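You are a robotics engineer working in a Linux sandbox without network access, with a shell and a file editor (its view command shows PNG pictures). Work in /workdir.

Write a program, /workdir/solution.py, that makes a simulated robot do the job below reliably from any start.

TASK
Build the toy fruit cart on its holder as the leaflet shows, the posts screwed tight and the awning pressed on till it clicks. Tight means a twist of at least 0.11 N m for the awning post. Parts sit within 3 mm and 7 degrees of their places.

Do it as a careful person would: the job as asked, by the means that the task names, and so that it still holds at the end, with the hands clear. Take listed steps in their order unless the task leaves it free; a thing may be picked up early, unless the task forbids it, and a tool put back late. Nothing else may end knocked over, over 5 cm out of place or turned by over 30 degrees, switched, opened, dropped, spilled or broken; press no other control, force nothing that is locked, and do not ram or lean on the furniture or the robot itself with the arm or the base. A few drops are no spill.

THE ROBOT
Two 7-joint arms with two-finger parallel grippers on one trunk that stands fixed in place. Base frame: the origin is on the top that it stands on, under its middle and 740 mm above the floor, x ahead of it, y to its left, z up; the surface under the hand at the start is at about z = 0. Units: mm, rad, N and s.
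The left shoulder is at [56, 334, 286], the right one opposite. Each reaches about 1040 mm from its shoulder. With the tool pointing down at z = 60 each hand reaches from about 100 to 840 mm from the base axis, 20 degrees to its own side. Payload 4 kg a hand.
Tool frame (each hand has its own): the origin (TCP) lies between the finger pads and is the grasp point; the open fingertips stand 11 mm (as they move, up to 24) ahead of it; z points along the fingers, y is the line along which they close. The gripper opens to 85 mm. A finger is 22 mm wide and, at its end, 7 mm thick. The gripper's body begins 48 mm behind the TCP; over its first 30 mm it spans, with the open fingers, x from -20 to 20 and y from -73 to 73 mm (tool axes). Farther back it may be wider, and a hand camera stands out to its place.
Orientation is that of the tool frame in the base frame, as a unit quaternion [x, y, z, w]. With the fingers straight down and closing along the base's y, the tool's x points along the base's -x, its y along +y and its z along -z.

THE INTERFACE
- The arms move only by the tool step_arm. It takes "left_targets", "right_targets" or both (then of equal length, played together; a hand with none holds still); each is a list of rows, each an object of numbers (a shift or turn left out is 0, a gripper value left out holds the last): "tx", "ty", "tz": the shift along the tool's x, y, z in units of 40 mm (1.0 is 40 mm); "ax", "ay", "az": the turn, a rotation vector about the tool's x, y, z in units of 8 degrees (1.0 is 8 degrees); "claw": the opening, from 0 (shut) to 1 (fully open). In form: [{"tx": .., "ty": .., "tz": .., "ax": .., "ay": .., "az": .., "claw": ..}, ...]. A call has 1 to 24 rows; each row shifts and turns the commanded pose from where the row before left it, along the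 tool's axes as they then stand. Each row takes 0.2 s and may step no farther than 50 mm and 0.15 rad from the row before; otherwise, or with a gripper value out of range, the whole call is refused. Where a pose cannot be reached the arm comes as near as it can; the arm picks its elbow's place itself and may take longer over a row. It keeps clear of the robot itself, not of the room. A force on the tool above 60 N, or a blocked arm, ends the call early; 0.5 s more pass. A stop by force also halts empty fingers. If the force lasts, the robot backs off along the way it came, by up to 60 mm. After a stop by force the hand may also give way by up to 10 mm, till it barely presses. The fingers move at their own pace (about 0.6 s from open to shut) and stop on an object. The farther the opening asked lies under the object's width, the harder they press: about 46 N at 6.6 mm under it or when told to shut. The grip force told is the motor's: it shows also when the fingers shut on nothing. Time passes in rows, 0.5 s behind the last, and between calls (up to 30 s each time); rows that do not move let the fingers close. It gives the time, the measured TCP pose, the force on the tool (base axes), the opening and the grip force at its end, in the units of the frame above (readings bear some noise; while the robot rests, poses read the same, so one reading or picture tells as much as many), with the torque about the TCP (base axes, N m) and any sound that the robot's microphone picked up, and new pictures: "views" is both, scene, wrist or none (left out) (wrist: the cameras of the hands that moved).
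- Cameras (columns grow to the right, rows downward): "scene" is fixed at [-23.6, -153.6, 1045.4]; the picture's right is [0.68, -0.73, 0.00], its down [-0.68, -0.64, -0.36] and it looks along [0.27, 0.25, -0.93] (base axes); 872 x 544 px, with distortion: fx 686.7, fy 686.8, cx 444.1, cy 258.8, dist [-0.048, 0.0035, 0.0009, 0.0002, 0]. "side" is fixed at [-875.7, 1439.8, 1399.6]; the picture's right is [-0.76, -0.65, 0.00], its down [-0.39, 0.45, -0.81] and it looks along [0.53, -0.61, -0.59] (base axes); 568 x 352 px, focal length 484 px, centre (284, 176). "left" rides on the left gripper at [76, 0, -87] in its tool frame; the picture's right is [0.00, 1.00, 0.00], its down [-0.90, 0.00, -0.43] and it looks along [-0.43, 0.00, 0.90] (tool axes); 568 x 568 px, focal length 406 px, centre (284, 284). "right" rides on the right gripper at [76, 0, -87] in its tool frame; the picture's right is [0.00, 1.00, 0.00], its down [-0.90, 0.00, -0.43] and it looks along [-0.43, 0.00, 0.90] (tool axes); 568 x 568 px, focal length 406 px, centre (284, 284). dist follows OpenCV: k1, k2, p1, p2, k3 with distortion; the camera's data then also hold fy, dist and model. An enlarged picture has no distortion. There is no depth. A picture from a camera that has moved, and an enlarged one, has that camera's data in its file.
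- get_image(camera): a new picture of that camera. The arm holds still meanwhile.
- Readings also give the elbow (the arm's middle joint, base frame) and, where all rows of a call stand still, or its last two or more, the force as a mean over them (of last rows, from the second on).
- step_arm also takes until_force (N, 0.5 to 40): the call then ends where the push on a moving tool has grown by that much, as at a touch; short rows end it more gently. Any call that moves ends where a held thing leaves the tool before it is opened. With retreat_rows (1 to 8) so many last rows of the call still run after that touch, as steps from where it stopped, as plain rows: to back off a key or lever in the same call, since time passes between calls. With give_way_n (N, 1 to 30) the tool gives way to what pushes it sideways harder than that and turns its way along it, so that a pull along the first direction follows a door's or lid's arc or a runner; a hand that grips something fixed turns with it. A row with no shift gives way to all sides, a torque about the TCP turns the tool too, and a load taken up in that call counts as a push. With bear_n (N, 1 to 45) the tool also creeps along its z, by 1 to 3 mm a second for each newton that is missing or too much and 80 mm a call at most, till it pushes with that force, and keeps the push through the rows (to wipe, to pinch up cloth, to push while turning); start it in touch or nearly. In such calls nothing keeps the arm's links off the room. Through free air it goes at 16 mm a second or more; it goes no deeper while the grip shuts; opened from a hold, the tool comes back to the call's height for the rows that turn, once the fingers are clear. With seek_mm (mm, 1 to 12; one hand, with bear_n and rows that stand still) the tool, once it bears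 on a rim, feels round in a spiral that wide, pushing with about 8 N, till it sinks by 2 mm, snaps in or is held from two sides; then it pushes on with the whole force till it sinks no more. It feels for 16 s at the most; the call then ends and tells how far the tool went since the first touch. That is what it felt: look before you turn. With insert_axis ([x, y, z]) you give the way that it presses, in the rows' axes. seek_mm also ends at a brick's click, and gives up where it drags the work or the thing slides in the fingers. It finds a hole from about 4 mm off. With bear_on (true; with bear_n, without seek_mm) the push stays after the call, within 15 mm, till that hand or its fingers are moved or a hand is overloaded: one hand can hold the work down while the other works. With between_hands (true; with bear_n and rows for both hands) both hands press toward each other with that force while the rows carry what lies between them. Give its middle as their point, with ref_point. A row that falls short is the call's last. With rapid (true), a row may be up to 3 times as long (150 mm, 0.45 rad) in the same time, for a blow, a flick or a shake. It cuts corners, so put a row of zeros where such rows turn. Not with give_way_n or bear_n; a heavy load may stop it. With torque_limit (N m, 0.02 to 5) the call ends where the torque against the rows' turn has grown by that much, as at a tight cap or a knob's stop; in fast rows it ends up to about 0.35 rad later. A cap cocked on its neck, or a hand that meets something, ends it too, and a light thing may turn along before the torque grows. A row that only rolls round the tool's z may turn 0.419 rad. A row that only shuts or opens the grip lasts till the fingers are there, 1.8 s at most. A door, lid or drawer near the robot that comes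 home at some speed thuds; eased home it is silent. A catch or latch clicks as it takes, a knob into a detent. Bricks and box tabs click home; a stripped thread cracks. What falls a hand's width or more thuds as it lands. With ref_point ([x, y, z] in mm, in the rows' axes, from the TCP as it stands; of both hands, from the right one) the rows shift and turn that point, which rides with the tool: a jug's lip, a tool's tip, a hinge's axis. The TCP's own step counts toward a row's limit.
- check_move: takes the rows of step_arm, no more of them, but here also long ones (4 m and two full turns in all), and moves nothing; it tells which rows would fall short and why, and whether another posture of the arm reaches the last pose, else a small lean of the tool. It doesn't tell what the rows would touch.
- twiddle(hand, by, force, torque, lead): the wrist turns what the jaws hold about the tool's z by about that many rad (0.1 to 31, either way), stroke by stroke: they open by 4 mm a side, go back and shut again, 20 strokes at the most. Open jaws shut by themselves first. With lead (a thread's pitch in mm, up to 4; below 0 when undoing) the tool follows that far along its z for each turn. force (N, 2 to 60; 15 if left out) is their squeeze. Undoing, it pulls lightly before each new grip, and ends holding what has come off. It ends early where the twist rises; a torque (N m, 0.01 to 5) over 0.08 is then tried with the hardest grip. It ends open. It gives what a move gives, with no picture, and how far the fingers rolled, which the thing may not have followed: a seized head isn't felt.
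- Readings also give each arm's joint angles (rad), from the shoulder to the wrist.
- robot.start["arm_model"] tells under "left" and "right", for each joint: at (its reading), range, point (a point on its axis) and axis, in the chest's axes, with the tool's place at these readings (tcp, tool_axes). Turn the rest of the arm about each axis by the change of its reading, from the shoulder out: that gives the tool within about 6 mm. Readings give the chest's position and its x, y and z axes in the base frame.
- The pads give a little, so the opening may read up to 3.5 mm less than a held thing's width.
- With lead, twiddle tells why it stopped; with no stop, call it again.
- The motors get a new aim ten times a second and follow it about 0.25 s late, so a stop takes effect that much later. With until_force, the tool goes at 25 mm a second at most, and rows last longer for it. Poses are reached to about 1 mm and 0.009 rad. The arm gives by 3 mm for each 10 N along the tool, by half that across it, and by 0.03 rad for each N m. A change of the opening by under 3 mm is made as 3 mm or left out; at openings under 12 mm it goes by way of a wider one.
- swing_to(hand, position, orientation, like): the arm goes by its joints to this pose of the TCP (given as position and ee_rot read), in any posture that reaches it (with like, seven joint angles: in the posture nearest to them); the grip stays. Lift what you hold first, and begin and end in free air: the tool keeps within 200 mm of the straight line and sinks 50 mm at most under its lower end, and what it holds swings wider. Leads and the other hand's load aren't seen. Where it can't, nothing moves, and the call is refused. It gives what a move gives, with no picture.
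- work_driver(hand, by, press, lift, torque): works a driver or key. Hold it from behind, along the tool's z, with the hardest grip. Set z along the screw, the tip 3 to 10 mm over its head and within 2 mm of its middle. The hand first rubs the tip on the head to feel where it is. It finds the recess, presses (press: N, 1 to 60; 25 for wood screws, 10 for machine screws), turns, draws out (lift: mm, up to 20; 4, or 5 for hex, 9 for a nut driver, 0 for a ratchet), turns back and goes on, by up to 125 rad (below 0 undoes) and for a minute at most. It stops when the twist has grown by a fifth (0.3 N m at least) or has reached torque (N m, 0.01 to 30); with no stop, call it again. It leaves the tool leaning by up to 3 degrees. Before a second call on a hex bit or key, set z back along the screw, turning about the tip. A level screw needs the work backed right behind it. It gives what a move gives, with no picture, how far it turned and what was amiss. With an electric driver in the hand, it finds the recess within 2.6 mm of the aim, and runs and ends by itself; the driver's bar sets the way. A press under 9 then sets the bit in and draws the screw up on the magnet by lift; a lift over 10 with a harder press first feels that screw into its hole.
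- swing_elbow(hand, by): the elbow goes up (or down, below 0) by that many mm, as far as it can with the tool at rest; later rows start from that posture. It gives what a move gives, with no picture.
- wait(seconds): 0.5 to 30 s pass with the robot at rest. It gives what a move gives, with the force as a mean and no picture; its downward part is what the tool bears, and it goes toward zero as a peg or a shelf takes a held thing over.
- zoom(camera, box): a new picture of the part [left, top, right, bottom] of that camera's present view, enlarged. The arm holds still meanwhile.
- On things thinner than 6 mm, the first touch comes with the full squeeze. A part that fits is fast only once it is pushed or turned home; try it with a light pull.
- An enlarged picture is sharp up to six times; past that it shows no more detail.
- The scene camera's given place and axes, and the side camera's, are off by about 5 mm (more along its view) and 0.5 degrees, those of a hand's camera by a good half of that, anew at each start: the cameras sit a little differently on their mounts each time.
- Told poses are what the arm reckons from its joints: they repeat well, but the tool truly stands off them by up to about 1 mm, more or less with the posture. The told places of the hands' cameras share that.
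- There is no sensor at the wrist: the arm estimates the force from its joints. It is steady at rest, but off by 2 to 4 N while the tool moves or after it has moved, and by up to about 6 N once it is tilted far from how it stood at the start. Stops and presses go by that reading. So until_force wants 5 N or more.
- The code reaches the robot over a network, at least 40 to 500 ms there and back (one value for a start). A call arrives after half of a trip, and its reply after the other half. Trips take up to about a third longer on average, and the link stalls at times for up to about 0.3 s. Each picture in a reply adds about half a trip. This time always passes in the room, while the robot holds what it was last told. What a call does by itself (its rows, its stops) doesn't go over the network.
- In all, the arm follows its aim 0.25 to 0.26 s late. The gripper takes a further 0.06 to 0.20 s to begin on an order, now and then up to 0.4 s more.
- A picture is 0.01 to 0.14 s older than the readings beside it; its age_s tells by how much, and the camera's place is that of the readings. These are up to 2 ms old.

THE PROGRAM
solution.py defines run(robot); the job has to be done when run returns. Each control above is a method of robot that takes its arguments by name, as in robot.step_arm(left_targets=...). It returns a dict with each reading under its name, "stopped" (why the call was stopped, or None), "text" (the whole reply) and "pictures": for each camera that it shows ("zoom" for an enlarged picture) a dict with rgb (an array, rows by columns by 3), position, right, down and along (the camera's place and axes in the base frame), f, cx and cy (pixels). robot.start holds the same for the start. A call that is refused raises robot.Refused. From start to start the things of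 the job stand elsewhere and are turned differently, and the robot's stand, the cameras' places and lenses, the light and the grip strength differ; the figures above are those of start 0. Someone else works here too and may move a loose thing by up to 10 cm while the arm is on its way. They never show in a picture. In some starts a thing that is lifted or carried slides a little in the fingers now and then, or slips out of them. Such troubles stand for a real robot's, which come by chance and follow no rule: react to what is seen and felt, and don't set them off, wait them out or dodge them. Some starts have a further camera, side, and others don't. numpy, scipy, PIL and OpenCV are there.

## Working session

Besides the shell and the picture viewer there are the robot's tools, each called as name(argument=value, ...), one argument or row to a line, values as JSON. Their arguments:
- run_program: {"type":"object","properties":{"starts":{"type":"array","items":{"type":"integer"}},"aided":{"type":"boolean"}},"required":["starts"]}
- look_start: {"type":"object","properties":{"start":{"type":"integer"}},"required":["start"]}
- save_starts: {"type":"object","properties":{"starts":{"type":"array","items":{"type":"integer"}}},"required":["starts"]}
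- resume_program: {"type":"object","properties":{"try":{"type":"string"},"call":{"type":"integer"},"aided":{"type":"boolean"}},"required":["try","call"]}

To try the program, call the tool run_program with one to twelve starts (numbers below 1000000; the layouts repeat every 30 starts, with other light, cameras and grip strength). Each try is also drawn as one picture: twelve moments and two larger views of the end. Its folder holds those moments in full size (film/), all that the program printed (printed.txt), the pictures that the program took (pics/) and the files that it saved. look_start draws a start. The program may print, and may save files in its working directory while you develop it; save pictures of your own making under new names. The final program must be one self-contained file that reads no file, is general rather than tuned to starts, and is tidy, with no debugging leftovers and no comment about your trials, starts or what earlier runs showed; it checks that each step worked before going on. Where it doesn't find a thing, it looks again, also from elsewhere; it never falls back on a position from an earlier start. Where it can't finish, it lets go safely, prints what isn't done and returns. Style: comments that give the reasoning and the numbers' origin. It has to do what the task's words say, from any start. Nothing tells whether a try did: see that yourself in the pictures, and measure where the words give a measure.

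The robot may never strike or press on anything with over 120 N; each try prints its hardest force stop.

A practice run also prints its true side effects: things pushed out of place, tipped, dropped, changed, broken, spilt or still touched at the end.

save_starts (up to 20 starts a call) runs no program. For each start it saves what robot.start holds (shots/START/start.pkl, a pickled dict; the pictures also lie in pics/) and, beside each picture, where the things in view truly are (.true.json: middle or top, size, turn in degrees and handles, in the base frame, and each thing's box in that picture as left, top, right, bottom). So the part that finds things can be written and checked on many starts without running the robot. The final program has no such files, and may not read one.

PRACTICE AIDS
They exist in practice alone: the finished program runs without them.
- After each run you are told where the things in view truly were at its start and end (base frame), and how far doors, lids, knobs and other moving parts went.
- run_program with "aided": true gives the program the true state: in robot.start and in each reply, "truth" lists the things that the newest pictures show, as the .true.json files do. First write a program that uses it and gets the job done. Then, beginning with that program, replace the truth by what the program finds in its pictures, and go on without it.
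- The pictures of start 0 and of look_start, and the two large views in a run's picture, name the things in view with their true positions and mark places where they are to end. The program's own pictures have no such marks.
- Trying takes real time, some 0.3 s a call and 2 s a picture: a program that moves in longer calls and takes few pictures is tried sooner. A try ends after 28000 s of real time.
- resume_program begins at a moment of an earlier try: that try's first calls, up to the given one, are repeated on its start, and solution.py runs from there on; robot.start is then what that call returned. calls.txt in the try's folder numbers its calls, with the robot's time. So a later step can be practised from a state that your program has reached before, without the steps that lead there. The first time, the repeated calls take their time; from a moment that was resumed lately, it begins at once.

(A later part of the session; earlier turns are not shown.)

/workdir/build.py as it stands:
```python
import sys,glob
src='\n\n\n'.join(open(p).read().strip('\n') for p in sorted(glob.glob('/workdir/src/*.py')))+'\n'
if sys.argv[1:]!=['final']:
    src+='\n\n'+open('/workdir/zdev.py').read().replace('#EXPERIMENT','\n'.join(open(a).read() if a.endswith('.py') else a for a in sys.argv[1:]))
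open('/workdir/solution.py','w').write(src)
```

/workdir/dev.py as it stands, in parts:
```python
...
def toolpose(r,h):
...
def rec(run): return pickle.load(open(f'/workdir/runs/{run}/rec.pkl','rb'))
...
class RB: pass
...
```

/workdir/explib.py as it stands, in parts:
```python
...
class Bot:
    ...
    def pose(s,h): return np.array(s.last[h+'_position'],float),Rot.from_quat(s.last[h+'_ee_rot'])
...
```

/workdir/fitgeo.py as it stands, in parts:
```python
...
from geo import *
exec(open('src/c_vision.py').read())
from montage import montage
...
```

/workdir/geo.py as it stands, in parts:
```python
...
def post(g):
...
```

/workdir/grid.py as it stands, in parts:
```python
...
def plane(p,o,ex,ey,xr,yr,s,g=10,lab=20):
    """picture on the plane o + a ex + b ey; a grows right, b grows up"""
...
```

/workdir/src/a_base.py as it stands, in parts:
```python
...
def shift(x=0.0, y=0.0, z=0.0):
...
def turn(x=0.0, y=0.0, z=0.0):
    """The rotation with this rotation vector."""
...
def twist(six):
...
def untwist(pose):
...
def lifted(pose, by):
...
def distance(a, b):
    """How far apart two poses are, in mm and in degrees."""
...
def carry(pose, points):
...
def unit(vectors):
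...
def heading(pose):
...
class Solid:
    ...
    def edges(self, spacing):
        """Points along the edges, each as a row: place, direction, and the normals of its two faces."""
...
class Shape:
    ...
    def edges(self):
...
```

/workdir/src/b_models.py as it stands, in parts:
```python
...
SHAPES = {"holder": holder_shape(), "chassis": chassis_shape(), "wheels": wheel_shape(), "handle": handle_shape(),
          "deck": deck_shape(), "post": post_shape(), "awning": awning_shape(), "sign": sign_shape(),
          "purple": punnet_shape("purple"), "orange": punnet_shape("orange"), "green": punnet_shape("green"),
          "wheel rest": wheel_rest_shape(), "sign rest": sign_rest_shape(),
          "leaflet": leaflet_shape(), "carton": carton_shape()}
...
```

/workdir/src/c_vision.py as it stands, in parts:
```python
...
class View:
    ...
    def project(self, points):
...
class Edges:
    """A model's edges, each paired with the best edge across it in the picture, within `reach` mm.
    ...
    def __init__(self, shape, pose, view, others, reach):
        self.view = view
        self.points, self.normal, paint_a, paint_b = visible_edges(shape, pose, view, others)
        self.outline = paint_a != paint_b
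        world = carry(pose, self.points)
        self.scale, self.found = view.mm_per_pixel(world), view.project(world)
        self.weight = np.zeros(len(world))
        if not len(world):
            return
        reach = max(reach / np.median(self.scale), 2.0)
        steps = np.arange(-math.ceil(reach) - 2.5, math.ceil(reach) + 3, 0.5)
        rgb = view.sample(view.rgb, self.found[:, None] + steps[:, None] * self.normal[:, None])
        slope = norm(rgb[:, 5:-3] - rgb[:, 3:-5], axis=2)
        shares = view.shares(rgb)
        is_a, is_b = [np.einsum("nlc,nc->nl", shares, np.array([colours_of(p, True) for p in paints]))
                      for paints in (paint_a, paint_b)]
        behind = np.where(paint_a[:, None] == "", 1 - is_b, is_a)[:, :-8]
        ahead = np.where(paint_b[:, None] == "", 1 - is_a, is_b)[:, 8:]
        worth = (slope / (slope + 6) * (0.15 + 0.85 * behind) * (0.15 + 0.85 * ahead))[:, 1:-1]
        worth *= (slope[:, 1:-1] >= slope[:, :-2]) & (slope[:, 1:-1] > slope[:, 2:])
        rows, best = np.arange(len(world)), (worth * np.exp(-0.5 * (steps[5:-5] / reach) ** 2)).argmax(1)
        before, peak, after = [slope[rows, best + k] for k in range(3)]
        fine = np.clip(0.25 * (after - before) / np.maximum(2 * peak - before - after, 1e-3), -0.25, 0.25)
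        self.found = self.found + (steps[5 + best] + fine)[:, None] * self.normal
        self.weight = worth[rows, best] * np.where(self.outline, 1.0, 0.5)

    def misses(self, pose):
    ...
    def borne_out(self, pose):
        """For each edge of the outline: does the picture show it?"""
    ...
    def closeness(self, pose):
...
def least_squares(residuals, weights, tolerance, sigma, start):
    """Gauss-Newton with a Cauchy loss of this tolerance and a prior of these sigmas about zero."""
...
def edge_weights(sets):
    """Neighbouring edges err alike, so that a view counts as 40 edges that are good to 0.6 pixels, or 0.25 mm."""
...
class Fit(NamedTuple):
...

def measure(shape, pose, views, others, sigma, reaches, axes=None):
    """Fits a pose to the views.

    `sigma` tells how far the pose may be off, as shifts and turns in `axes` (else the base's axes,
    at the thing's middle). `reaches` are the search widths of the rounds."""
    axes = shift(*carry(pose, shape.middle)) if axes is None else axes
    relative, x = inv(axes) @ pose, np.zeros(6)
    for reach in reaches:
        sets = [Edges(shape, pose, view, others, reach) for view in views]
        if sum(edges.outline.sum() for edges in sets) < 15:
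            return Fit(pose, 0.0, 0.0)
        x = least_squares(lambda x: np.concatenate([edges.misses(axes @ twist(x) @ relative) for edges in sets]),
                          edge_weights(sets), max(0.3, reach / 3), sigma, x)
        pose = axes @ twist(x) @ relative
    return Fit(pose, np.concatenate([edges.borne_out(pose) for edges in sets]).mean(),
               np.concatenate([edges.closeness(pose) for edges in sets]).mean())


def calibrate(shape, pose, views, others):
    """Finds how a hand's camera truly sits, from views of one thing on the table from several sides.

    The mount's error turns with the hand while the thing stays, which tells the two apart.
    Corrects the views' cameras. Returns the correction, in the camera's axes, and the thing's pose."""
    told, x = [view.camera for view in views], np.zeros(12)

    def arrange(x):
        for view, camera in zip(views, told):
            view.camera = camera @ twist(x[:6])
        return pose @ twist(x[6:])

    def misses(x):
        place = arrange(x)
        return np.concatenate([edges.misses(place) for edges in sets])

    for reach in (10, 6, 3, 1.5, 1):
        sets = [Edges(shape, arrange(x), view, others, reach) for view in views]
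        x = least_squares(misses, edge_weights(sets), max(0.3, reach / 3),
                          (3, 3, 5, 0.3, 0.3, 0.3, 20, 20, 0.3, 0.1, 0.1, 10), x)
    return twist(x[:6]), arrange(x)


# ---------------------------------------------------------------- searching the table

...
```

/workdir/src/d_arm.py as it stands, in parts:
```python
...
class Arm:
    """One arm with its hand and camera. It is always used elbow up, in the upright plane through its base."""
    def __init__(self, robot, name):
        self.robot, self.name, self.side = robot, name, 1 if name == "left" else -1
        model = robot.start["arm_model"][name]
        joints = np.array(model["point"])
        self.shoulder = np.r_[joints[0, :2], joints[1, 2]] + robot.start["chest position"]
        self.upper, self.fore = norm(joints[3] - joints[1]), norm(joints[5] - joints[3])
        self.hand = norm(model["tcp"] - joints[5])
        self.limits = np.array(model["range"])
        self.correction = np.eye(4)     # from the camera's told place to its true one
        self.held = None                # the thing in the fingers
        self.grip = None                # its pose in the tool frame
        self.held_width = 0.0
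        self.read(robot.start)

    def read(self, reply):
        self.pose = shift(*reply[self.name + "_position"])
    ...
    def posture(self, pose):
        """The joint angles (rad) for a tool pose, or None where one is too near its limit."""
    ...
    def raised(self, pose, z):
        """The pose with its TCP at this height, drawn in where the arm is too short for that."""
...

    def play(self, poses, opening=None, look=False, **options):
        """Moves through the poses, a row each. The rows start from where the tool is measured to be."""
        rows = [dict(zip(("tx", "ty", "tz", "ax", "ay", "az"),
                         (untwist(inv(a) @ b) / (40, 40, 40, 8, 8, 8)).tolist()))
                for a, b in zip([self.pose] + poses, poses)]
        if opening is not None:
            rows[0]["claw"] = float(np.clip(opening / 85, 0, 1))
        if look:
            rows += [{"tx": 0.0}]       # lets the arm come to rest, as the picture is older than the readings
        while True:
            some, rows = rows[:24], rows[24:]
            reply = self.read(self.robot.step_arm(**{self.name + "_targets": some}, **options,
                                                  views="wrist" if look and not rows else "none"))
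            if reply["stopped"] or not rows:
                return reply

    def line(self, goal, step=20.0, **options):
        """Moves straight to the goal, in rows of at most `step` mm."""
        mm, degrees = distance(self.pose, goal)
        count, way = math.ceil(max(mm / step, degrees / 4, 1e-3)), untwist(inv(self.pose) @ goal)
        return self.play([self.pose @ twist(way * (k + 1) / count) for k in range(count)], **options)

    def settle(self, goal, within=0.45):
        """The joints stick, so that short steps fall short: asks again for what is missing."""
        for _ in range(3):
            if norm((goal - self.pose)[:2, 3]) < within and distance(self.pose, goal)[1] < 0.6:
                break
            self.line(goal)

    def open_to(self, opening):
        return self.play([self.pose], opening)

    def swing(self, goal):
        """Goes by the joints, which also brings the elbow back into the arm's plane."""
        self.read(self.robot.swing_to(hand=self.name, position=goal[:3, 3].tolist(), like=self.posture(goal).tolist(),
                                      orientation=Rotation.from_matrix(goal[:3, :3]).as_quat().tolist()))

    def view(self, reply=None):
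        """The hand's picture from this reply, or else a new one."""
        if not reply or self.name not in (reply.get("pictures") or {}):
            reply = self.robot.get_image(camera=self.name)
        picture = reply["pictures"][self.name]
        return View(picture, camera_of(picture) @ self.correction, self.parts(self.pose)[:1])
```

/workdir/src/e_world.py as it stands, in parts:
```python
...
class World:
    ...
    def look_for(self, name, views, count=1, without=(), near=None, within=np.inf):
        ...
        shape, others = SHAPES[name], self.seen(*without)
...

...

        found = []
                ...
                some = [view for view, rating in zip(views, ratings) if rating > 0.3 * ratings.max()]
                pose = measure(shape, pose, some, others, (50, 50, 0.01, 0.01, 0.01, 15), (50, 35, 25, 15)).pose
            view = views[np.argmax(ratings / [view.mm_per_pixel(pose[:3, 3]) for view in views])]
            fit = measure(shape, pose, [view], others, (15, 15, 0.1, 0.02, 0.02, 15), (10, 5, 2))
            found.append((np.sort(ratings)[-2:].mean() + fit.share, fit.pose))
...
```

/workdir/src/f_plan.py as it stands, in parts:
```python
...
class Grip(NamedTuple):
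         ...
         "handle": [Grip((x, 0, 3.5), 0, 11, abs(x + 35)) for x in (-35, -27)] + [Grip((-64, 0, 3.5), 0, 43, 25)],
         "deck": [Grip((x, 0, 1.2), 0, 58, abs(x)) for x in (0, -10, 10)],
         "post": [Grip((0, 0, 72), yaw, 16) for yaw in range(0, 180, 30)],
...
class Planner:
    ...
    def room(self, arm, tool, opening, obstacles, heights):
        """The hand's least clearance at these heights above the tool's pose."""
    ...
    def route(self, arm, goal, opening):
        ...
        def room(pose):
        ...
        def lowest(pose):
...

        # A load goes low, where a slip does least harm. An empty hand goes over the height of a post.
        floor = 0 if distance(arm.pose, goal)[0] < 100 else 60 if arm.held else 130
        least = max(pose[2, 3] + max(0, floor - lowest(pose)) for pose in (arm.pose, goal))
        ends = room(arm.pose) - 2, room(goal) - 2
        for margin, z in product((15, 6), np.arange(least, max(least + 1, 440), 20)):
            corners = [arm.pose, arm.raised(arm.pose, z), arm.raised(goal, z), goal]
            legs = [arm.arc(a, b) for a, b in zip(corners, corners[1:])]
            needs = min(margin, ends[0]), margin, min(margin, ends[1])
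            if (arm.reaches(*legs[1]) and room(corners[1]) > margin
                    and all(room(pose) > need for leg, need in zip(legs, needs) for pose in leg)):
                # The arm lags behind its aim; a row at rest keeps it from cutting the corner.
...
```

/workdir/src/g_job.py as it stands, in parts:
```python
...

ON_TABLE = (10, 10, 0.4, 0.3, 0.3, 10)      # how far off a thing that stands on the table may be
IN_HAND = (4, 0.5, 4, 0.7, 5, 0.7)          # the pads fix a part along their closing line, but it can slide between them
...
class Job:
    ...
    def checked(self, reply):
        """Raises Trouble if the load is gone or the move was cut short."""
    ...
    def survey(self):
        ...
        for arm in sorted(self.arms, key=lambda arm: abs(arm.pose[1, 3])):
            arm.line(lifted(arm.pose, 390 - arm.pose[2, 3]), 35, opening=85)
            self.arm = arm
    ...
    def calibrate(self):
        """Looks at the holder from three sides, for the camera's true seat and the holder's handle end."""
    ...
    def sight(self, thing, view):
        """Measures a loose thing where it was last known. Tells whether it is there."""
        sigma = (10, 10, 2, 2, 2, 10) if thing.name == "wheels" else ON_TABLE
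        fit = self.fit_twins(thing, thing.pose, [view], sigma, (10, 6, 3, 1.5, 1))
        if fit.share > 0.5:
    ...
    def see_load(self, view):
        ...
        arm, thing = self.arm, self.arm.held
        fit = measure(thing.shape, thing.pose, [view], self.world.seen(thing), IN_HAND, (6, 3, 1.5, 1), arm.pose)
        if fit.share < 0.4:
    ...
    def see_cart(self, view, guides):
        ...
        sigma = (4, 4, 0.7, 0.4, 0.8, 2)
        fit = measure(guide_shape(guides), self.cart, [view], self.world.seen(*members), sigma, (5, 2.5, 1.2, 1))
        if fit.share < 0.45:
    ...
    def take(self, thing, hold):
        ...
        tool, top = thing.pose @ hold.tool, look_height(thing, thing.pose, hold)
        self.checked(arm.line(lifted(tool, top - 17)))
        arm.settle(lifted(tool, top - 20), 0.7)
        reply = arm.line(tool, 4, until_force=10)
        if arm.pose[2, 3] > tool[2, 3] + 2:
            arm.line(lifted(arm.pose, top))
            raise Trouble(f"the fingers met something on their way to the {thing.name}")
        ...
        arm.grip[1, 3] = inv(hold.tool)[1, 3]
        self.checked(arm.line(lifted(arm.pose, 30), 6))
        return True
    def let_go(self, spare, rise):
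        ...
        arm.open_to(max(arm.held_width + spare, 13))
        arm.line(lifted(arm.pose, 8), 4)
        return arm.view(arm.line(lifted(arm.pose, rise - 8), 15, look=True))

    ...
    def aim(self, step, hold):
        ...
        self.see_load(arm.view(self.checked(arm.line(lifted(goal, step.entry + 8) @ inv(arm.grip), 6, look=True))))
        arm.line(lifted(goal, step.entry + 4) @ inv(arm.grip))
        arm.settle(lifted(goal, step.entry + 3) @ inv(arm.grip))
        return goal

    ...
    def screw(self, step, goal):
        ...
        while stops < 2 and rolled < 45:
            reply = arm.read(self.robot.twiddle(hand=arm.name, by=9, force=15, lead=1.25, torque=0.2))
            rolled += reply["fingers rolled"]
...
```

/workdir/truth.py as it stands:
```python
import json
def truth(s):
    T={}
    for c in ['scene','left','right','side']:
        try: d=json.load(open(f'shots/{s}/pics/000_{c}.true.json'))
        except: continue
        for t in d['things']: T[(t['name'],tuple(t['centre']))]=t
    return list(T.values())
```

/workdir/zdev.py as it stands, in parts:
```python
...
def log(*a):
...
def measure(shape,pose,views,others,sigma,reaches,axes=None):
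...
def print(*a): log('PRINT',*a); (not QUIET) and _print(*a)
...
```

```bash
cd /workdir && cat > a1.py <<'EOF'
from dev import *
for run in sys.argv[1:]:
    R=rec(run); cmd={h:toolpose(R[0][2],h) for h in('left','right')}; out=[]
    for i,(n,k,r) in enumerate(R[1:],1):
        if n=='swing_to':
            T=shift(*k['position']); T[:3,:3]=Rotation.from_quat(k['orientation']).as_matrix(); cmd[k['hand']]=T; h=k['hand']; mv=np.zeros(3)
        elif n=='step_arm':
            h='left' if 'left_targets' in k else 'right'; M=toolpose(r,h); a=cmd[h]; P=[a]
            for row in k[h+'_targets']:
                P.append(P[-1]@twist(np.array([row.get(c,0) for c in('tx','ty','tz','ax','ay','az')])*(40,40,40,8,8,8)))
            cmd[h]=P[-1]
            if r['stopped']:
                d=unit((P[-1]-a)[:3,3]); s=(M-a)[:3,3]@d/norm((P[-1]-a)[:3,3]); cmd[h]=a@twist(untwist(inv(a)@P[-1])*s)
            mv=(cmd[h]-P[max(0,len(P)-4)])[:3,3]
        else: continue
        M=toolpose(r,h); e=(M-cmd[h])[:3,3]; er=Rotation.from_matrix(M[:3,:3]@cmd[h][:3,:3].T).as_rotvec(degrees=True)
        out.append(np.r_[e,er])
        if os.environ.get('V') and i>=int(os.environ['V']): print(i,n[:4],h[0],'move',mv.round(1),'err',e.round(1),er.round(1),'cmd',cmd[h][:3,3].round(1),'S' if r['stopped'] else '')
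    out=np.array(out); print(run,'mean',out.mean(0),'sd',out.std(0))
EOF
V=56 python3 a1.py 017_start9; python3 a1.py 017_start2 017_start7 013_start9 013_start6
```

```text
56 step r move [ -0.1   0.  -11.6] err [-0.3 -0.3 -0.4] [-0.   0.3 -0.1] cmd [199.9 120.8  46.2] 
57 step r move [-0.  0.  0.] err [ 0.1 -0.4 -0.6] [-0.   0.3 -0.1] cmd [199.9 120.8  46.2] 
58 step r move [-0.1 -0.  18. ] err [-0.  -0.5 -0.1] [-0.   0.3 -0.1] cmd [199.7 120.7  76.2] 
59 step r move [  0.1   0.  -20. ] err [ 0.1 -0.2 -0.1] [-0.  -0.2  0.1] cmd [346.1  81.9 107.5] 
60 step r move [ -1.   -0.4 -23.7] err [ 0.  -0.4 -0.3] [-0.1 -0.2 -0.2] cmd [345.1  81.4  83.8] 
61 step r move [  0.1   0.2 -11.2] err [ 0.2 -0.8 -0.2] [-0.4  0.1 -0. ] cmd [345.2  81.7  67. ] 
62 step r move [-0.4 -0.1 -4. ] err [ 0.  -1.2 -0.8] [-0.1 -0.2  0.1] cmd [344.8  81.6  63.1] 
63 step r move [ 0.   0.1 -2.4] err [ 0.1 -0.   0. ] [-0.  -0.2  0.1] cmd [344.9  81.9  50.7] S
64 step r move [0. 0. 0.] err [ 0.1 -0.  -0.2] [-0.  -0.2  0.1] cmd [344.9  81.9  50.7] 
65 step r move [ 0. -0.  8.] err [ 0.3 -0.2 -0.2] [ 0.1 -0.2  0.1] cmd [344.9  81.9  58.7] 
66 step r move [ 0.1  0.  27.1] err [ 0.3 -0.3 -0.5] [ 0.1 -0.2  0.1] cmd [345.1  82.  112.9] 
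67 step r move [ -0.1  -0.  -27.9] err [ 0.7 -0.6 -0.3] [ 0.1  0.  -0.3] cmd [ 65.4 125.3  99.4] 
68 step r move [ -0.3   1.5 -13.8] err [ 0.8 -0.5 -0.3] [-0.3 -0.2 -0.1] cmd [ 65.1 126.8  85.6] 
69 step r move [ -0.1   0.  -11.8] err [ 0.8 -0.3 -0.7] [-0.2 -0.1  0.1] cmd [ 64.9 126.9  46.4] 
70 step r move [0. 0. 0.] err [ 0.9 -0.5 -0.4] [-0.1 -0.2  0.1] cmd [ 64.9 126.9  46.4] 
71 step r move [ 0.1 -0.  18. ] err [ 0.8 -0.3  0.1] [-0.1 -0.2  0.1] cmd [ 65.  126.9  76.4] 
72 step r move [ 21.3 -22.7  -0.1] err [ 0.  -0.9 -0.2] [-0.2 -0.3 -0.1] cmd [344.9 -18.4 107.7] 
73 step r move [  1.6   0.2 -22.5] err [-0.1 -1.5 -0. ] [-0.2 -0.1  0.1] cmd [346.5 -18.2  85.2] 
74 step r move [  0.1   0.4 -11.5] err [ 0.1 -0.9  0.3] [-0.2  0.1  0.2] cmd [346.8 -17.6  68. ] 
75 step r move [-0.8 -0.5 -4.3] err [ 0.4 -0.9  0. ] [-0.  -0.1 -0.2] cmd [346.  -18.1  63.8] 
76 step r move [-0.  -0.  -1.1] err [ 1.  -1.5 -0. ] [-0.  -0.1  0. ] cmd [345.7 -18.1  51.8] S
77 step r move [0. 0. 0.] err [ 0.5 -0.6 -1.2] [-0.  -0.1  0. ] cmd [345.7 -18.1  51.8] 
78 step r move [ 0. -0.  8.] err [ 0.4 -0.4 -0.8] [ 0.1 -0.1  0. ] cmd [345.7 -18.1  59.8] 
79 step r move [ 0.1  0.  26.8] err [ 0.5 -0.8 -0.9] [-0.  -0.1  0. ] cmd [345.9 -18.1 113.5] 
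80 step r move [ -0.1   0.  -29.6] err [ 1.3 -1.5 -2.6] [-0.4 -0.1  0.1] cmd [219.6 295.8  66.4] 
81 step r move [  0.3   3.5 -15.7] err [ 1.3 -1.1 -1.8] [-0.2  0.  -0. ] cmd [219.9 299.3  50.7] 
82 step r move [  0.   -0.2 -10.7] err [ 0.9 -1.5 -2.6] [-0.1  0.2 -0.1] cmd [219.9 298.9  29.3] 
83 step r move [0. 0. 0.] err [ 0.9 -1.4 -2.3] [-0.1  0.2 -0.1] cmd [219.9 298.9  29.3] 
84 step r move [-0.1 -0.  18. ] err [ 1.3 -1.4 -1.1] [-0.1  0.2 -0.1] cmd [219.8 298.9  59.3] 
85 step r move [  4.5 -11.1  -0. ] err [ 1.2 -1.1 -1.1] [-0.1 -0.1  0.1] cmd [309.4 147.8 111.3] 
86 step r move [33.6 -1.2  0.6] err [ 1.  -1.  -1.6] [-0.1 -0.  -0.3] cmd [342.9 146.6 111.9] 
87 step r move [  0.2   0.  -11. ] err [ 0.8 -1.2 -1.2] [-0.2 -0.2 -0.2] cmd [343.2 146.6  95.4] 
88 step r move [-0.2  0.4 -4.6] err [ 1.4 -1.3 -1.2] [-0.1 -0.  -0.2] cmd [343.  147.   90.8] 
89 step r move [-0.6  0.1 -1. ] err [ 0.7 -1.  -1.5] [ 0.1  0.1 -0.2] cmd [342.4 147.1  89.9] 
90 step r move [ 0.7 -0.3  0.2] err [ 1.2 -0.9 -2.2] [-0.3  0.1 -0.2] cmd [343.1 146.7  90.1] 
91 step r move [-0.5 -0.   0.7] err [ 1.7 -1.5 -1.4] [-0.1 -0.3 -0.2] cmd [342.6 146.7  90.8] 
92 step r move [ 0.1 -0.1  6.4] err [ 1.4  0.4 -0. ] [-0.1  0.1 -0.2] cmd [342.1 147.1  60.3] S
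93 step r move [-0.1  0.5  4. ] err [ 1.4  1.2 -0.1] [-0.5 -0.1 -0.2] cmd [342.2 146.7  56.5] S
017_start9 mean [ 0.22 -0.31 -0.35 -0.06 -0.01 -0.02] sd [0.54 0.57 0.65 0.14 0.15 0.15]
017_start2 mean [ 0.02 -0.16 -0.22 -0.   -0.02  0.01] sd [0.44 0.57 0.56 0.16 0.16 0.15]
017_start7 mean [ 0.52  0.07 -0.1   0.01 -0.02  0.12] sd [1.17 0.46 0.67 0.13 0.15 0.23]
013_start9 mean [-0.15 -0.24  0.08  0.03  0.02  0.03] sd [0.5  0.4  0.52 0.15 0.14 0.16]
013_start6 mean [-0.19 -0.06 -0.18  0.02 -0.05  0.12] sd [0.34 0.4  0.43 0.14 0.15 0.16]
```

```bash
cd /workdir && cat > c1.py <<'EOF'
from dev import *
def calviews(run):
    R=rec(run); rb=RB(); rb.start=R[0][2]; arms={h:Arm(rb,h) for h in('left','right')}; out={'left':[],'right':[]}; go=False
    for name,k,r in R[1:]:
        for h,p in (r.get('pictures') or {}).items():
            if h=='scene': go=True
            elif go and len(out[h])<5: arms[h].read(r); out[h].append(arms[h].view(r))
    return out
if __name__=='__main__':
  for run in sys.argv[1:]:
    V=calviews(run); L=open(f'runs/{run}/log.txt').read(); m=re.search(r'holder\[(\S+) (\S+) \S+ y(\S+)',L); P=shift(float(m[1]),float(m[2]))@turn(z=float(m[3]))
    for h in V:
        print(run,h,P[:2,3])
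        for v in V[h]:
            f=measure(SHAPES['holder'],P,[v],[],(10,10,10,.1,.1,3),(15,10,6,3,1.5,1)); print('   ',f.pose[:3,3],round(heading(f.pose),1),round(f.share,2),round(f.score,2))
        c,p=calibrate(SHAPES['holder'],P,V[h],[]); print('  ->',untwist(c),p[:3,3])
EOF
python3 c1.py 017_start6 017_start9
```

```text
017_start6 left [347.  -61.6]
    [343.37 -66.32  -1.08] 89.7 0.91 0.29
    [343.81 -60.4   -4.26] 89.7 0.75 0.21
    [341.18 -70.13  -0.52] 89.5 0.74 0.17
    [345.06 -62.71  -0.99] 89.6 0.73 0.2
    [345.18 -71.78  -0.01] 89.6 0.86 0.31
  -> [-0.54 -1.12 -5.56  0.2  -0.05 -0.05] [344.39 -63.58  -0.01]
017_start6 right [347.  -61.6]
    [349.93 -70.72  -0.81] 90.1 0.89 0.31
    [349.55 -69.51   0.1 ] 90.0 0.77 0.29
    [337.45 -66.95 -15.77] 89.9 0.49 0.11
    [339.25 -60.65  -3.99] 90.0 0.76 0.2
    [338.77 -66.16  -0.49] 90.1 0.89 0.31
  -> [-4.88 -1.01 -4.97  0.   -0.11 -0.02] [344.45 -62.97  -0.01]
017_start9 left [346.4  28.1]
    [346.89  29.35  -0.49] 90.3 0.91 0.31
    [346.8   29.26   0.43] 90.4 0.85 0.22
    [346.39  31.26  -0.01] 90.3 0.81 0.18
    [344.64  31.47   0.86] 90.3 0.88 0.26
    [344.76  31.56   0.58] 90.3 0.87 0.31
  -> [ 1.12  1.16  0.97  0.08 -0.01 -0.01] [345.75  30.29  -0.  ]
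017_start9 right [346.4  28.1]
    [345.95  33.23  -4.23] 89.9 0.89 0.34
    [345.93  33.11  -4.31] 89.8 0.84 0.28
    [346.46  30.86  -4.79] 90.0 0.8 0.18
    [344.93  30.7   -5.01] 89.9 0.86 0.25
    [344.73  30.16  -5.15] 89.8 0.88 0.3
  -> [-0.39  3.34 -3.28  0.03 -0.04 -0.  ] [345.41  31.6   -0.03]
```

```bash
cd /workdir && python3 - <<'EOF'
p='src/c_vision.py'; s=open(p).read()
s=s.replace('''        self.weight = np.zeros(len(world))
        if not len(world):
            return
''','''        self.expected, self.weight = self.found, np.zeros(len(world))
        if not len(world):
            return
''')
s=s.replace('''        self.weight = worth[rows, best] * np.where(self.outline, 1.0, 0.5)
''','''        self.worth = (worth * np.where(self.outline, 1.0, 0.5)[:, None]).astype(np.float32)
        self.weight = self.worth[rows, best]

    def votes(self, place, trials):
        """How well the picture supports each row of `trials`, where place(row) is the model's pose."""
        if not len(self.points):
            return 0.0
        slopes = [((self.view.project(carry(place(0.1 * step), self.points)) - self.expected) * self.normal).sum(1) / 0.1
                  for step in np.eye(6)]
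        slack = max(1, round(2 / np.median(self.scale)))        # a millimetre, in the half pixels of `worth`
        worth = cv2.blur(cv2.dilate(self.worth, np.ones((1, 2 * slack + 1))), (2 * slack + 1, 1))
        worth[:, [0, -1]] = 0
        columns = np.clip(2 * trials @ slopes + worth.shape[1] / 2, 0, worth.shape[1] - 1).astype(int)
        return worth[np.arange(len(worth)), columns].sum(1)
''')
a=s.index('def measure('); b=s.index('# ---------------------------------------------------------------- searching')
s=s[:a]+'''def measure(shape, pose, views, others, sigma, reaches, axes=None):
    """Fits a pose to the views.

    `sigma` tells how far the pose may be off, as shifts and turns in `axes` (else the base's axes,
    at the thing's middle). `reaches` are the search widths of the rounds. Where the first is wide, an
    edge is easily taken for its neighbour; so the three loosest ways to move are first tried out in full."""
    axes = shift(*carry(pose, shape.middle)) if axes is None else axes
    relative, x = inv(axes) @ pose, np.zeros(6)

    def place(x):
        return axes @ twist(x) @ relative

    for number, reach in enumerate(reaches):
        sets = [Edges(shape, place(x), view, others, reach) for view in views]
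        if sum(edges.outline.sum() for edges in sets) < 15:
            return Fit(pose, 0.0, 0.0)
        if number == 0 and reach > 4:
            loosest = np.argsort(np.multiply(sigma, np.repeat([1, math.radians(shape.radius / 2)], 3)))[3:]
            trials = np.zeros((21 ** 3, 6))
            trials[:, loosest] = list(product(np.linspace(-1.3, 1.3, 21), repeat=3))
            likely = np.exp(-0.05 * np.square(trials).sum(1))
            x = sigma * trials[np.argmax(likely * sum(edges.votes(place, sigma * trials) for edges in sets))]
        else:
            x = least_squares(lambda x: np.concatenate([edges.misses(place(x)) for edges in sets]),
                              edge_weights(sets), max(0.3, reach / 3), sigma, x)
    return Fit(place(x), np.concatenate([edges.borne_out(place(x)) for edges in sets]).mean(),
               np.concatenate([edges.closeness(place(x)) for edges in sets]).mean())


def calibrate(shape, pose, views, others):
    """Finds how a hand's camera truly sits, from views of one thing on the table from several sides and heights.

    The mount's error turns with the hand while the thing stays, which tells the two apart.
    Corrects the views' cameras. Returns the correction, in the camera's axes, and the thing's pose."""
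    told, x = [view.camera for view in views], np.zeros(12)

    def arrange(x):
        for view, camera in zip(views, told):
            view.camera = camera @ twist(x[:6])
        return pose @ twist(x[6:])

    def misses(x):
        place = arrange(x)
        return np.concatenate([edges.misses(place) for edges in sets])

    # At first each view finds the thing by itself, as they do not agree yet.
    places = [measure(shape, pose, [view], others, (14, 14, 10, 0.3, 0.3, 1), (22, 3, 1.5, 1)).pose for view in views]
    for reach in (3, 2, 1):
        sets = [Edges(shape, place, view, others, reach) for view, place in zip(views, places)]
        for tolerance in (reach, reach / 3):
            x = least_squares(misses, edge_weights(sets), tolerance, (3, 3, 5, 0.3, 0.3, 0.3, 20, 20, 0.1, 0.03, 0.03, 10), x)
        places = [arrange(x)] * len(views)
    return twist(x[:6]), arrange(x)


'''+s[b:]
open(p,'w').write(s)

p='src/e_world.py'; s=open(p).read()
s=s.replace("(50, 50, 0.01, 0.01, 0.01, 15), (50, 35, 25, 15)).pose","(70, 70, 0.01, 0.01, 0.01, 6), (100, 20, 10)).pose").replace("(15, 15, 0.1, 0.02, 0.02, 15), (10, 5, 2))","(10, 10, 0.1, 0.02, 0.02, 8), (18, 4, 2))")
open(p,'w').write(s)

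p='src/d_arm.py'; s=open(p).read()
s=s.replace("        self.read(robot.start)\n","        self.read(robot.start)\n        self.aim = self.pose            # where the motors' present orders take the tool, on average\n")
a=s.index("    def play("); b=s.index("    def view(")
s=s[:a]+'''    def play(self, poses, opening=None, look=False, **options):
        """Moves through the poses, a row each."""
        rows = [dict(zip(("tx", "ty", "tz", "ax", "ay", "az"),
                         (untwist(inv(a) @ b) / (40, 40, 40, 8, 8, 8)).tolist()))
                for a, b in zip([self.aim] + poses, poses)]
        if opening is not None:
            rows[0]["claw"] = float(np.clip(opening / 85, 0, 1))
        if look:
            rows += [{"tx": 0.0}]       # lets the arm come to rest, as the picture is older than the readings
        while True:
            some, rows = rows[:24], rows[24:]
            reply = self.read(self.robot.step_arm(**{self.name + "_targets": some}, **options,
                                                  views="wrist" if look and not rows else "none"))
            if reply["stopped"] or not rows:
                break
        # Rows are relative, so that errors would add up. But the joints stick, which scatters each
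        # single reading by 0.3 mm: after a short move only a part of the miss is believed.
        missed = reply["stopped"] or distance(poses[-1], self.pose)[0] > 2.5
        trust = 1.0 if missed else 0.8 if distance(self.aim, poses[-1])[0] > 50 else 0.4
        self.aim = poses[-1] @ twist(trust * untwist(inv(poses[-1]) @ self.pose))
        return reply

    def line(self, goal, step=20.0, **options):
        """Moves straight to the goal, in rows of at most `step` mm."""
        mm, degrees = distance(self.aim, goal)
        count, way = math.ceil(max(mm / step, degrees / 4, 1e-3)), untwist(inv(self.aim) @ goal)
        return self.play([self.aim @ twist(way * (k + 1) / count) for k in range(count)], **options)

    def rise(self, by, step=20.0, **options):
        return self.line(lifted(self.aim, by), step, **options)

    def open_to(self, opening):
        return self.play([self.aim], opening)

    def order(self, control, **arguments):
        """Uses one of the robot's own moves."""
        reply = self.read(control(hand=self.name, **arguments))
        self.aim = self.pose
        return reply

    def swing(self, goal):
        """Goes by the joints, which also brings the elbow back into the arm's plane."""
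        self.order(self.robot.swing_to, position=goal[:3, 3].tolist(), like=self.posture(goal).tolist(),
                   orientation=Rotation.from_matrix(goal[:3, :3]).as_quat().tolist())

'''+s[b:]
open(p,'w').write(s)

p='src/f_plan.py'; s=open(p).read()
a=s.index("        # A load goes low"); b=s.index("            legs = ")
s=s[:a]+'''        # A load goes low, where a slip does least harm. An empty hand goes over the height of a post.
        start = arm.aim
        floor = 0 if distance(start, goal)[0] < 100 else 60 if arm.held else 130
        least = max(pose[2, 3] + floor - lowest(pose) for pose in (start, goal))
        usual = max(least, start[2, 3], goal[2, 3])
        levels = sorted(np.r_[np.arange(usual, least, -30), np.arange(usual, 440, 20), least], key=lambda z: abs(z - usual))
        ends = room(start) - 2, room(goal) - 2
        for margin, z in product((15, 6), levels):
            corners = [start, arm.raised(start, z), arm.raised(goal, z), goal]
'''+s[b:]
s=s.replace('''"deck": [Grip((x, 0, 1.2), 0, 58, abs(x)) for x in (0, -10, 10)],''','''"deck": [Grip((x, 0, 1.2), 0, 58, abs(x)) for x in (0, -10, 10, -25, 25, -45, 45)],''')
open(p,'w').write(s)

p='src/g_job.py'; s=open(p).read()
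s=s.replace("(10, 6, 3, 1.5, 1))","(18, 3, 1.5, 1))").replace("IN_HAND, (6, 3, 1.5, 1)","IN_HAND, (10, 2, 1, 1)").replace("sigma, (5, 2.5, 1.2, 1))","sigma, (8, 2, 1, 1))")
s=s.replace("ON_TABLE = (10, 10, 0.4, 0.3, 0.3, 10)","ON_TABLE = (10, 10, 0.4, 0.3, 0.3, 6)").replace("(10, 10, 2, 2, 2, 10)","(10, 10, 2, 2, 2, 6)")
s=s.replace('''        self.checked(arm.line(lifted(tool, top - 17)))
        arm.settle(lifted(tool, top - 20), 0.7)
''','''        self.checked(arm.line(lifted(tool, top - 17)))
''')
s=s.replace("arm.line(lifted(arm.pose, top))","arm.rise(top)").replace("arm.line(lifted(arm.pose, 30), 6)","arm.rise(30, 6)").replace("arm.line(lifted(arm.pose, 8), 4)","arm.rise(8, 4)").replace("arm.line(lifted(arm.pose, rise - 8), 15, look=True)","arm.rise(rise - 8, 15, look=True)").replace("arm.line(lifted(arm.pose, 390 - arm.pose[2, 3]), 35, opening=85)","arm.rise(390 - arm.pose[2, 3], 35, opening=85)")
s=s.replace('''        arm.line(lifted(goal, step.entry + 4) @ inv(arm.grip))
        arm.settle(lifted(goal, step.entry + 3) @ inv(arm.grip))
''','''        arm.line(lifted(goal, step.entry + 3) @ inv(arm.grip), 3)
''')
s=s.replace("arm.read(self.robot.twiddle(hand=arm.name, by=9, force=15, lead=1.25, torque=0.2))","arm.order(self.robot.twiddle, by=9, force=15, lead=1.25, torque=0.2)")
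open(p,'w').write(s)
EOF
sed -i 's/(10,10,10,.1,.1,3),(15,10,6,3,1.5,1)/(14,14,10,.3,.3,1),(22,3,1.5,1)/' c1.py; python3 c1.py 017_start6; python3 c1.py 017_start9 017_start2 017_start7 | grep -e '->'; python3 s2.py
```

```text
017_start6 left [347.  -61.6]
    [343.35 -66.33  -1.1 ] 89.7 0.9 0.29
    [343.69 -65.99  -1.07] 89.6 0.83 0.23
    [341.27 -70.18  -0.28] 89.6 0.79 0.18
    [344.99 -71.58   0.14] 89.6 0.82 0.28
    [345.19 -71.81  -0.11] 89.6 0.87 0.32
  -> [-0.39 -1.4  -1.06  0.19 -0.08 -0.09] [344.31 -69.25   0.  ]
017_start6 right [347.  -61.6]
    [349.93 -70.75  -0.57] 90.1 0.9 0.32
    [349.56 -69.54   0.21] 90.0 0.82 0.31
    [342.68 -73.82  -0.71] 90.0 0.76 0.19
    [339.43 -67.12  -0.47] 90.1 0.82 0.25
    [338.77 -66.24  -0.69] 90.1 0.89 0.31
  -> [-4.44  0.51 -0.6   0.42 -0.18 -0.04] [344.48 -68.46  -0.  ]
  -> [ 1.12  1.2   0.96  0.09 -0.01 -0.02] [345.75  30.28  -0.  ]
  -> [-0.37  3.34 -3.31  0.03 -0.04 -0.01] [345.41  31.6   -0.  ]
  -> [ 5.06 -0.77 -2.61  0.18 -0.18 -0.02] [345.18  30.29  -0.  ]
  -> [-1.01 -1.96 -2.72  0.35  0.07  0.03] [345.65  30.53   0.  ]
  -> [ 0.77  0.31  3.53 -0.12  0.16 -0.01] [344.26  30.8    0.  ]
  -> [ 3.1   1.64 -4.59  0.03  0.27  0.07] [344.73  28.76  -0.  ]
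0 [ -50. -510.] [740. 700.] absent ['carton'] missing []  wheels e10/1 10s
2 [ -50. -560.] [740. 660.] absent [] missing []  carton@[653. 516.]92 9s
4 [ -60. -560.] [740. 660.] absent ['carton'] missing []  11s
6 [ -60. -660.] [730. 560.] absent [] missing []  carton@[646. 389.]92 11s
7 [ -60. -560.] [730. 650.] absent ['carton'] missing []  purple e6/5 11s
9 [ -70. -560.] [720. 650.] absent [] missing []  leaflet e9/-0 9s
27 [-150. -460.] [640. 780.] absent [] missing []  leaflet e81/-0 carton@[556. 653.]91 wheel rest e24/0 11s
```

```bash
cd /workdir && python3 build.py QUIET=True; D=1 python3 s2.py 27 4 7 0 | grep -e leaflet -e carton
```

```text
    leaflet [490. 193.  -0.] -105 [ 0.07 -0.    0.1   0.16  0.31  0.2   0.15  0.24  0.3 ] 0.09
    leaflet [522. 311.   0.] -90 [-0.    0.    0.01 -0.02  0.43  0.2   0.12  0.25  0.56] 0.44
    leaflet [521. 351.   0.] -90 [-0.06  0.   -0.04  0.04  0.29  0.15  0.03  0.25  0.43] 0.7
    leaflet [548. 466.   0.] -99 [0.   0.   0.   0.05 0.21 0.15 0.07 0.24 0.35] 0.23
    carton [552. 649.   0.] 147 [ 0.    0.    0.    0.    0.   -0.06  0.    0.    0.29] 0.33
    carton [556. 653.   0.] 91 [ 0.    0.    0.    0.   -0.    0.08  0.    0.    0.23] 1.0
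    carton [556. 653.   0.] 91 [ 0.    0.    0.   -0.   -0.    0.07 -0.    0.    0.17] 1.0
    carton [555. 649.   0.] 93 [ 0.    0.    0.    0.    0.   -0.11  0.    0.    0.28] 0.79
27 [-150. -460.] [640. 780.] absent [] missing []  leaflet e81/-0 carton@[556. 653.]91 wheel rest e24/0 11s
    leaflet [626. 171.   0.] -91 [ 0.3   0.14  0.07  0.17  0.04 -0.    0.05  0.02  0.42] 0.83
    leaflet [651. 314.   0.] -102 [ 0.24  0.14 -0.    0.19 -0.01  0.    0.    0.05  0.14] 0.16
    leaflet [616. 175.   0.] -91 [ 0.32  0.15 -0.    0.19 -0.05  0.    0.    0.05  0.1 ] 0.94
    leaflet [626. 171.   0.] -91 [ 0.17  0.02  0.04 -0.03  0.09 -0.01  0.11 -0.02  0.23] 0.83
    carton [607. 525.   0.] 95 [-0.03 -0.01  0.    0.06  0.    0.    0.   -0.    0.41] 0.13
    carton [661. 544.   0.] 136 [-0.01  0.02  0.   -0.04  0.    0.    0.   -0.    0.42] 0.03
    carton [666. 440.  -0.] 92 [-0.02  0.06  0.    0.03  0.    0.    0.   -0.01  0.34] 0.45
    carton [610. 425.   0.] 92 [-0.09  0.05  0.    0.01  0.    0.    0.   -0.01  0.29] 0.02
4 [ -60. -560.] [740. 660.] absent ['carton'] missing []  10s
    leaflet [613. 150.  -0.] -89 [0.06 0.01 0.   0.09 0.31 0.12 0.   0.22 0.65] 0.58
    leaflet [614. 157.   0.] -89 [0.02 0.   0.   0.11 0.36 0.12 0.   0.21 0.5 ] 0.88
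    leaflet [613. 150.  -0.] -89 [ 0.01 -0.02 -0.    0.05  0.21  0.13 -0.    0.07  0.57] 0.58
    leaflet [655. 377.  -0.] -102 [-0.    0.   -0.    0.1   0.25  0.13 -0.    0.21  0.47] 0.15
    carton [721. 319.  -0.] 114 [ 0.    0.    0.   -0.01 -0.    0.14  0.   -0.01  0.11] 0.0
    carton [644. 423.   0.] 0 [ 0.    0.    0.   -0.01 -0.01  0.15  0.   -0.03 -0.12] 0.0
    carton [651. 459.   0.] 92 [ 0.    0.    0.   -0.01 -0.    0.12  0.   -0.02  0.05] 0.0
    carton [653. 466.   0.] 68 [ 0.    0.    0.   -0.   -0.04  0.12  0.   -0.01 -0.24] 0.0
7 [ -60. -560.] [730. 650.] absent ['carton'] missing []  purple e6/5 11s
    leaflet [624. 215.  -0.] -91 [ 0.01 -0.   -0.    0.11  0.22  0.12 -0.01  0.21  0.41] 0.87
    leaflet [614. 213.  -0.] -91 [ 0.01  0.    0.    0.1   0.28  0.17 -0.    0.19  0.26] 1.0
    leaflet [520. 244.  -0.] 80 [ 0.02  0.    0.    0.16 -0.    0.22  0.    0.3   0.31] 0.15
    leaflet [622. 116.   0.] -91 [-0.02 -0.   -0.    0.07  0.26  0.11 -0.    0.13  0.41] 0.28
0 [ -50. -510.] [740. 700.] absent ['carton'] missing []  wheels e10/1 10s
```

run_program(
  starts=[6,9,2,7],
)

```text
start 6: the program ran to its end; ended at 253 s after 81 calls; force stops 0; side effects: none; picture: runs/018_start6/film.png
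truly, at the start (base frame, mm): cart chassis middle [306.0, 215.0, 21.0], turned -89.0 degrees; wheel set middle [435.0, 379.0, 25.0], turned 63.0 degrees; wheel set middle [76.0, 169.0, 25.0], turned -92.0 degrees; pull handle middle [95.0, -3.0, 8.0], turned 104.0 degrees; cart deck middle [437.0, -133.0, 5.0], turned -92.0 degrees; purple fruit punnet middle [178.0, -172.0, 15.0], turned 36.0 degrees; orange fruit punnet middle [216.0, -323.0, 15.0], turned 170.0 degrees; green fruit punnet middle [514.0, -245.0, 15.0], turned -97.0 degrees; fruit sign middle [450.0, 34.0, 25.0], turned -77.0 degrees; awning post middle [366.0, -264.0, 55.0], turned -65.0 degrees; awning post middle [358.0, -401.0, 55.0], turned -115.0 degrees; striped awning middle [590.0, -362.0, 18.0], turned -160.0 degrees; leaflet middle [612.0, 73.0, 133.0], turned -90.0 degrees; sign rest middle [450.0, 34.0, 7.0], turned -77.0 degrees; wheel rest middle [437.0, 238.0, 15.0], turned -66.0 degrees
truly, at the end (base frame, mm): cart chassis middle [345.0, -70.0, 37.0], turned -90.0 degrees; wheel set middle [344.0, -121.0, 31.0], turned 90.0 degrees; wheel set middle [344.0, -21.0, 30.0], turned -90.0 degrees; pull handle middle [95.0, -3.0, 8.0], turned 104.0 degrees; cart deck middle [437.0, -133.0, 5.0], turned -92.0 degrees; purple fruit punnet middle [178.0, -172.0, 15.0], turned 36.0 degrees; orange fruit punnet middle [216.0, -323.0, 15.0], turned 170.0 degrees; green fruit punnet middle [514.0, -245.0, 15.0], turned -97.0 degrees; fruit sign middle [450.0, 34.0, 25.0], turned -77.0 degrees; awning post middle [366.0, -264.0, 55.0], turned -65.0 degrees; awning post middle [358.0, -401.0, 55.0], turned -115.0 degrees; striped awning middle [590.0, -362.0, 18.0], turned -160.0 degrees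; sign rest middle [450.0, 34.0, 7.0], turned -77.0 degrees; leaflet middle [612.0, 73.0, 133.0], turned -90.0 degrees; wheel rest middle [437.0, 238.0, 15.0], turned -66.0 degrees
EXC Trouble('no clear way for the hand')

start 9: the program ran to its end; ended at 153 s after 41 calls; force stops 0; side effects: none; picture: runs/018_start9/film.png
truly, at the start (base frame, mm): cart chassis middle [327.0, 304.0, 21.0], turned 98.0 degrees; wheel set middle [198.0, 121.0, 25.0], turned 33.0 degrees; wheel set middle [64.0, 124.0, 25.0], turned 104.0 degrees; pull handle middle [219.0, 297.0, 8.0], turned 171.0 degrees; cart deck middle [455.0, 19.0, 5.0], turned -94.0 degrees; purple fruit punnet middle [183.0, -334.0, 15.0], turned -116.0 degrees; orange fruit punnet middle [237.0, -32.0, 15.0], turned -33.0 degrees; green fruit punnet middle [131.0, -80.0, 15.0], turned 56.0 degrees; fruit sign middle [450.0, 169.0, 25.0], turned -76.0 degrees; awning post middle [378.0, -251.0, 55.0], turned -106.0 degrees; awning post middle [341.0, -302.0, 55.0], turned -51.0 degrees; striped awning middle [592.0, -212.0, 18.0], turned 111.0 degrees; wheel rest middle [425.0, 330.0, 15.0], turned -90.0 degrees; leaflet middle [619.0, 170.0, 133.0], turned -90.0 degrees; taped carton middle [650.0, 520.0, 55.0], turned -88.0 degrees; sign rest middle [450.0, 169.0, 7.0], turned -76.0 degrees
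truly, at the end (base frame, mm): cart chassis middle [291.0, 28.0, 28.0], turned -92.0 degrees; wheel set middle [198.0, 121.0, 25.0], turned 33.0 degrees; wheel set middle [64.0, 124.0, 25.0], turned 104.0 degrees; pull handle middle [219.0, 297.0, 8.0], turned 171.0 degrees; cart deck middle [455.0, 19.0, 5.0], turned -94.0 degrees; purple fruit punnet middle [183.0, -334.0, 15.0], turned -116.0 degrees; orange fruit punnet middle [226.0, -27.0, 15.0], turned -15.0 degrees; green fruit punnet middle [131.0, -80.0, 15.0], turned 56.0 degrees; fruit sign middle [450.0, 169.0, 25.0], turned -76.0 degrees; awning post middle [378.0, -251.0, 55.0], turned -106.0 degrees; awning post middle [341.0, -302.0, 55.0], turned -51.0 degrees; striped awning middle [592.0, -212.0, 18.0], turned 111.0 degrees; sign rest middle [450.0, 169.0, 7.0], turned -76.0 degrees; leaflet middle [619.0, 170.0, 133.0], turned -90.0 degrees; wheel rest middle [425.0, 330.0, 15.0], turned -90.0 degrees
EXC Trouble('the chassis slipped out of the fingers')

start 2: the program ran to its end; ended at 778 s after 180 calls; force stops 0; side effects: none; picture: runs/018_start2/film.png
truly, at the start (base frame, mm): cart chassis middle [207.0, 241.0, 21.0], turned 76.0 degrees; wheel set middle [335.0, 215.0, 25.0], turned -50.0 degrees; wheel set middle [320.0, 361.0, 25.0], turned -65.0 degrees; pull handle middle [251.0, -96.0, 8.0], turned -160.0 degrees; cart deck middle [441.0, 9.0, 5.0], turned -82.0 degrees; purple fruit punnet middle [539.0, -305.0, 15.0], turned -78.0 degrees; orange fruit punnet middle [171.0, -1.0, 15.0], turned 112.0 degrees; green fruit punnet middle [381.0, -412.0, 15.0], turned -176.0 degrees; fruit sign middle [453.0, 189.0, 25.0], turned -100.0 degrees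; awning post middle [307.0, -300.0, 55.0], turned -94.0 degrees; awning post middle [374.0, -287.0, 55.0], turned -62.0 degrees; striped awning middle [566.0, -177.0, 18.0], turned -15.0 degrees; leaflet middle [615.0, 126.0, 133.0], turned -89.0 degrees; sign rest middle [453.0, 189.0, 7.0], turned -100.0 degrees; wheel rest middle [425.0, 330.0, 15.0], turned -90.0 degrees
truly, at the end (base frame, mm): cart chassis middle [345.0, 30.0, 37.0], turned -90.0 degrees; wheel set middle [344.0, 80.0, 30.0], turned -90.0 degrees; wheel set middle [343.0, -20.0, 30.0], turned -90.0 degrees; pull handle middle [345.0, 143.0, 28.0], turned -92.0 degrees; cart deck middle [345.0, 30.0, 42.0], turned -90.0 degrees; purple fruit punnet middle [539.0, -305.0, 15.0], turned -78.0 degrees; orange fruit punnet middle [171.0, -1.0, 15.0], turned 112.0 degrees; green fruit punnet middle [381.0, -412.0, 15.0], turned -176.0 degrees; fruit sign middle [453.0, 189.0, 25.0], turned -100.0 degrees; awning post middle [344.0, -50.0, 97.0], turned 162.0 degrees; awning post middle [345.0, 110.0, 97.0], turned -145.0 degrees; striped awning middle [566.0, -177.0, 18.0], turned -15.0 degrees; leaflet middle [615.0, 126.0, 133.0], turned -89.0 degrees
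EXC Trouble('the purple could not be taken')

start 7: the program ran to its end; ended at 291 s after 99 calls; force stops 0; side effects: none; picture: runs/018_start7/film.png
truly, at the start (base frame, mm): cart chassis middle [292.0, 271.0, 21.0], turned -88.0 degrees; wheel set middle [422.0, 505.0, 25.0], turned 4.0 degrees; wheel set middle [412.0, 282.0, 26.0], turned -81.0 degrees; pull handle middle [167.0, 255.0, 8.0], turned 109.0 degrees; cart deck middle [430.0, -15.0, 5.0], turned -95.0 degrees; purple fruit punnet middle [215.0, -308.0, 15.0], turned 56.0 degrees; orange fruit punnet middle [203.0, 22.0, 15.0], turned -158.0 degrees; green fruit punnet middle [171.0, -146.0, 15.0], turned 8.0 degrees; fruit sign middle [444.0, 172.0, 25.0], turned -77.0 degrees; awning post middle [361.0, -169.0, 55.0], turned -110.0 degrees; awning post middle [295.0, -330.0, 55.0], turned -56.0 degrees; striped awning middle [586.0, -271.0, 18.0], turned 47.0 degrees; taped carton middle [650.0, 520.0, 55.0], turned -88.0 degrees; wheel rest middle [407.0, 318.0, 15.0], turned -81.0 degrees; sign rest middle [444.0, 172.0, 7.0], turned -77.0 degrees; leaflet middle [614.0, 155.0, 133.0], turned -89.0 degrees
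truly, at the end (base frame, mm): cart chassis middle [345.0, 31.0, 37.0], turned -89.0 degrees; wheel set middle [345.0, 80.0, 30.0], turned 91.0 degrees; wheel set middle [346.0, -19.0, 30.0], turned 91.0 degrees; pull handle middle [167.0, 255.0, 8.0], turned 109.0 degrees; cart deck middle [430.0, -15.0, 5.0], turned -95.0 degrees; purple fruit punnet middle [215.0, -308.0, 15.0], turned 56.0 degrees; orange fruit punnet middle [203.0, 22.0, 15.0], turned -158.0 degrees; green fruit punnet middle [171.0, -146.0, 15.0], turned 8.0 degrees; fruit sign middle [444.0, 172.0, 25.0], turned -77.0 degrees; awning post middle [361.0, -169.0, 55.0], turned -110.0 degrees; awning post middle [295.0, -330.0, 55.0], turned -56.0 degrees; striped awning middle [586.0, -271.0, 18.0], turned 47.0 degrees
EXC Trouble('no clear way for the hand')
```

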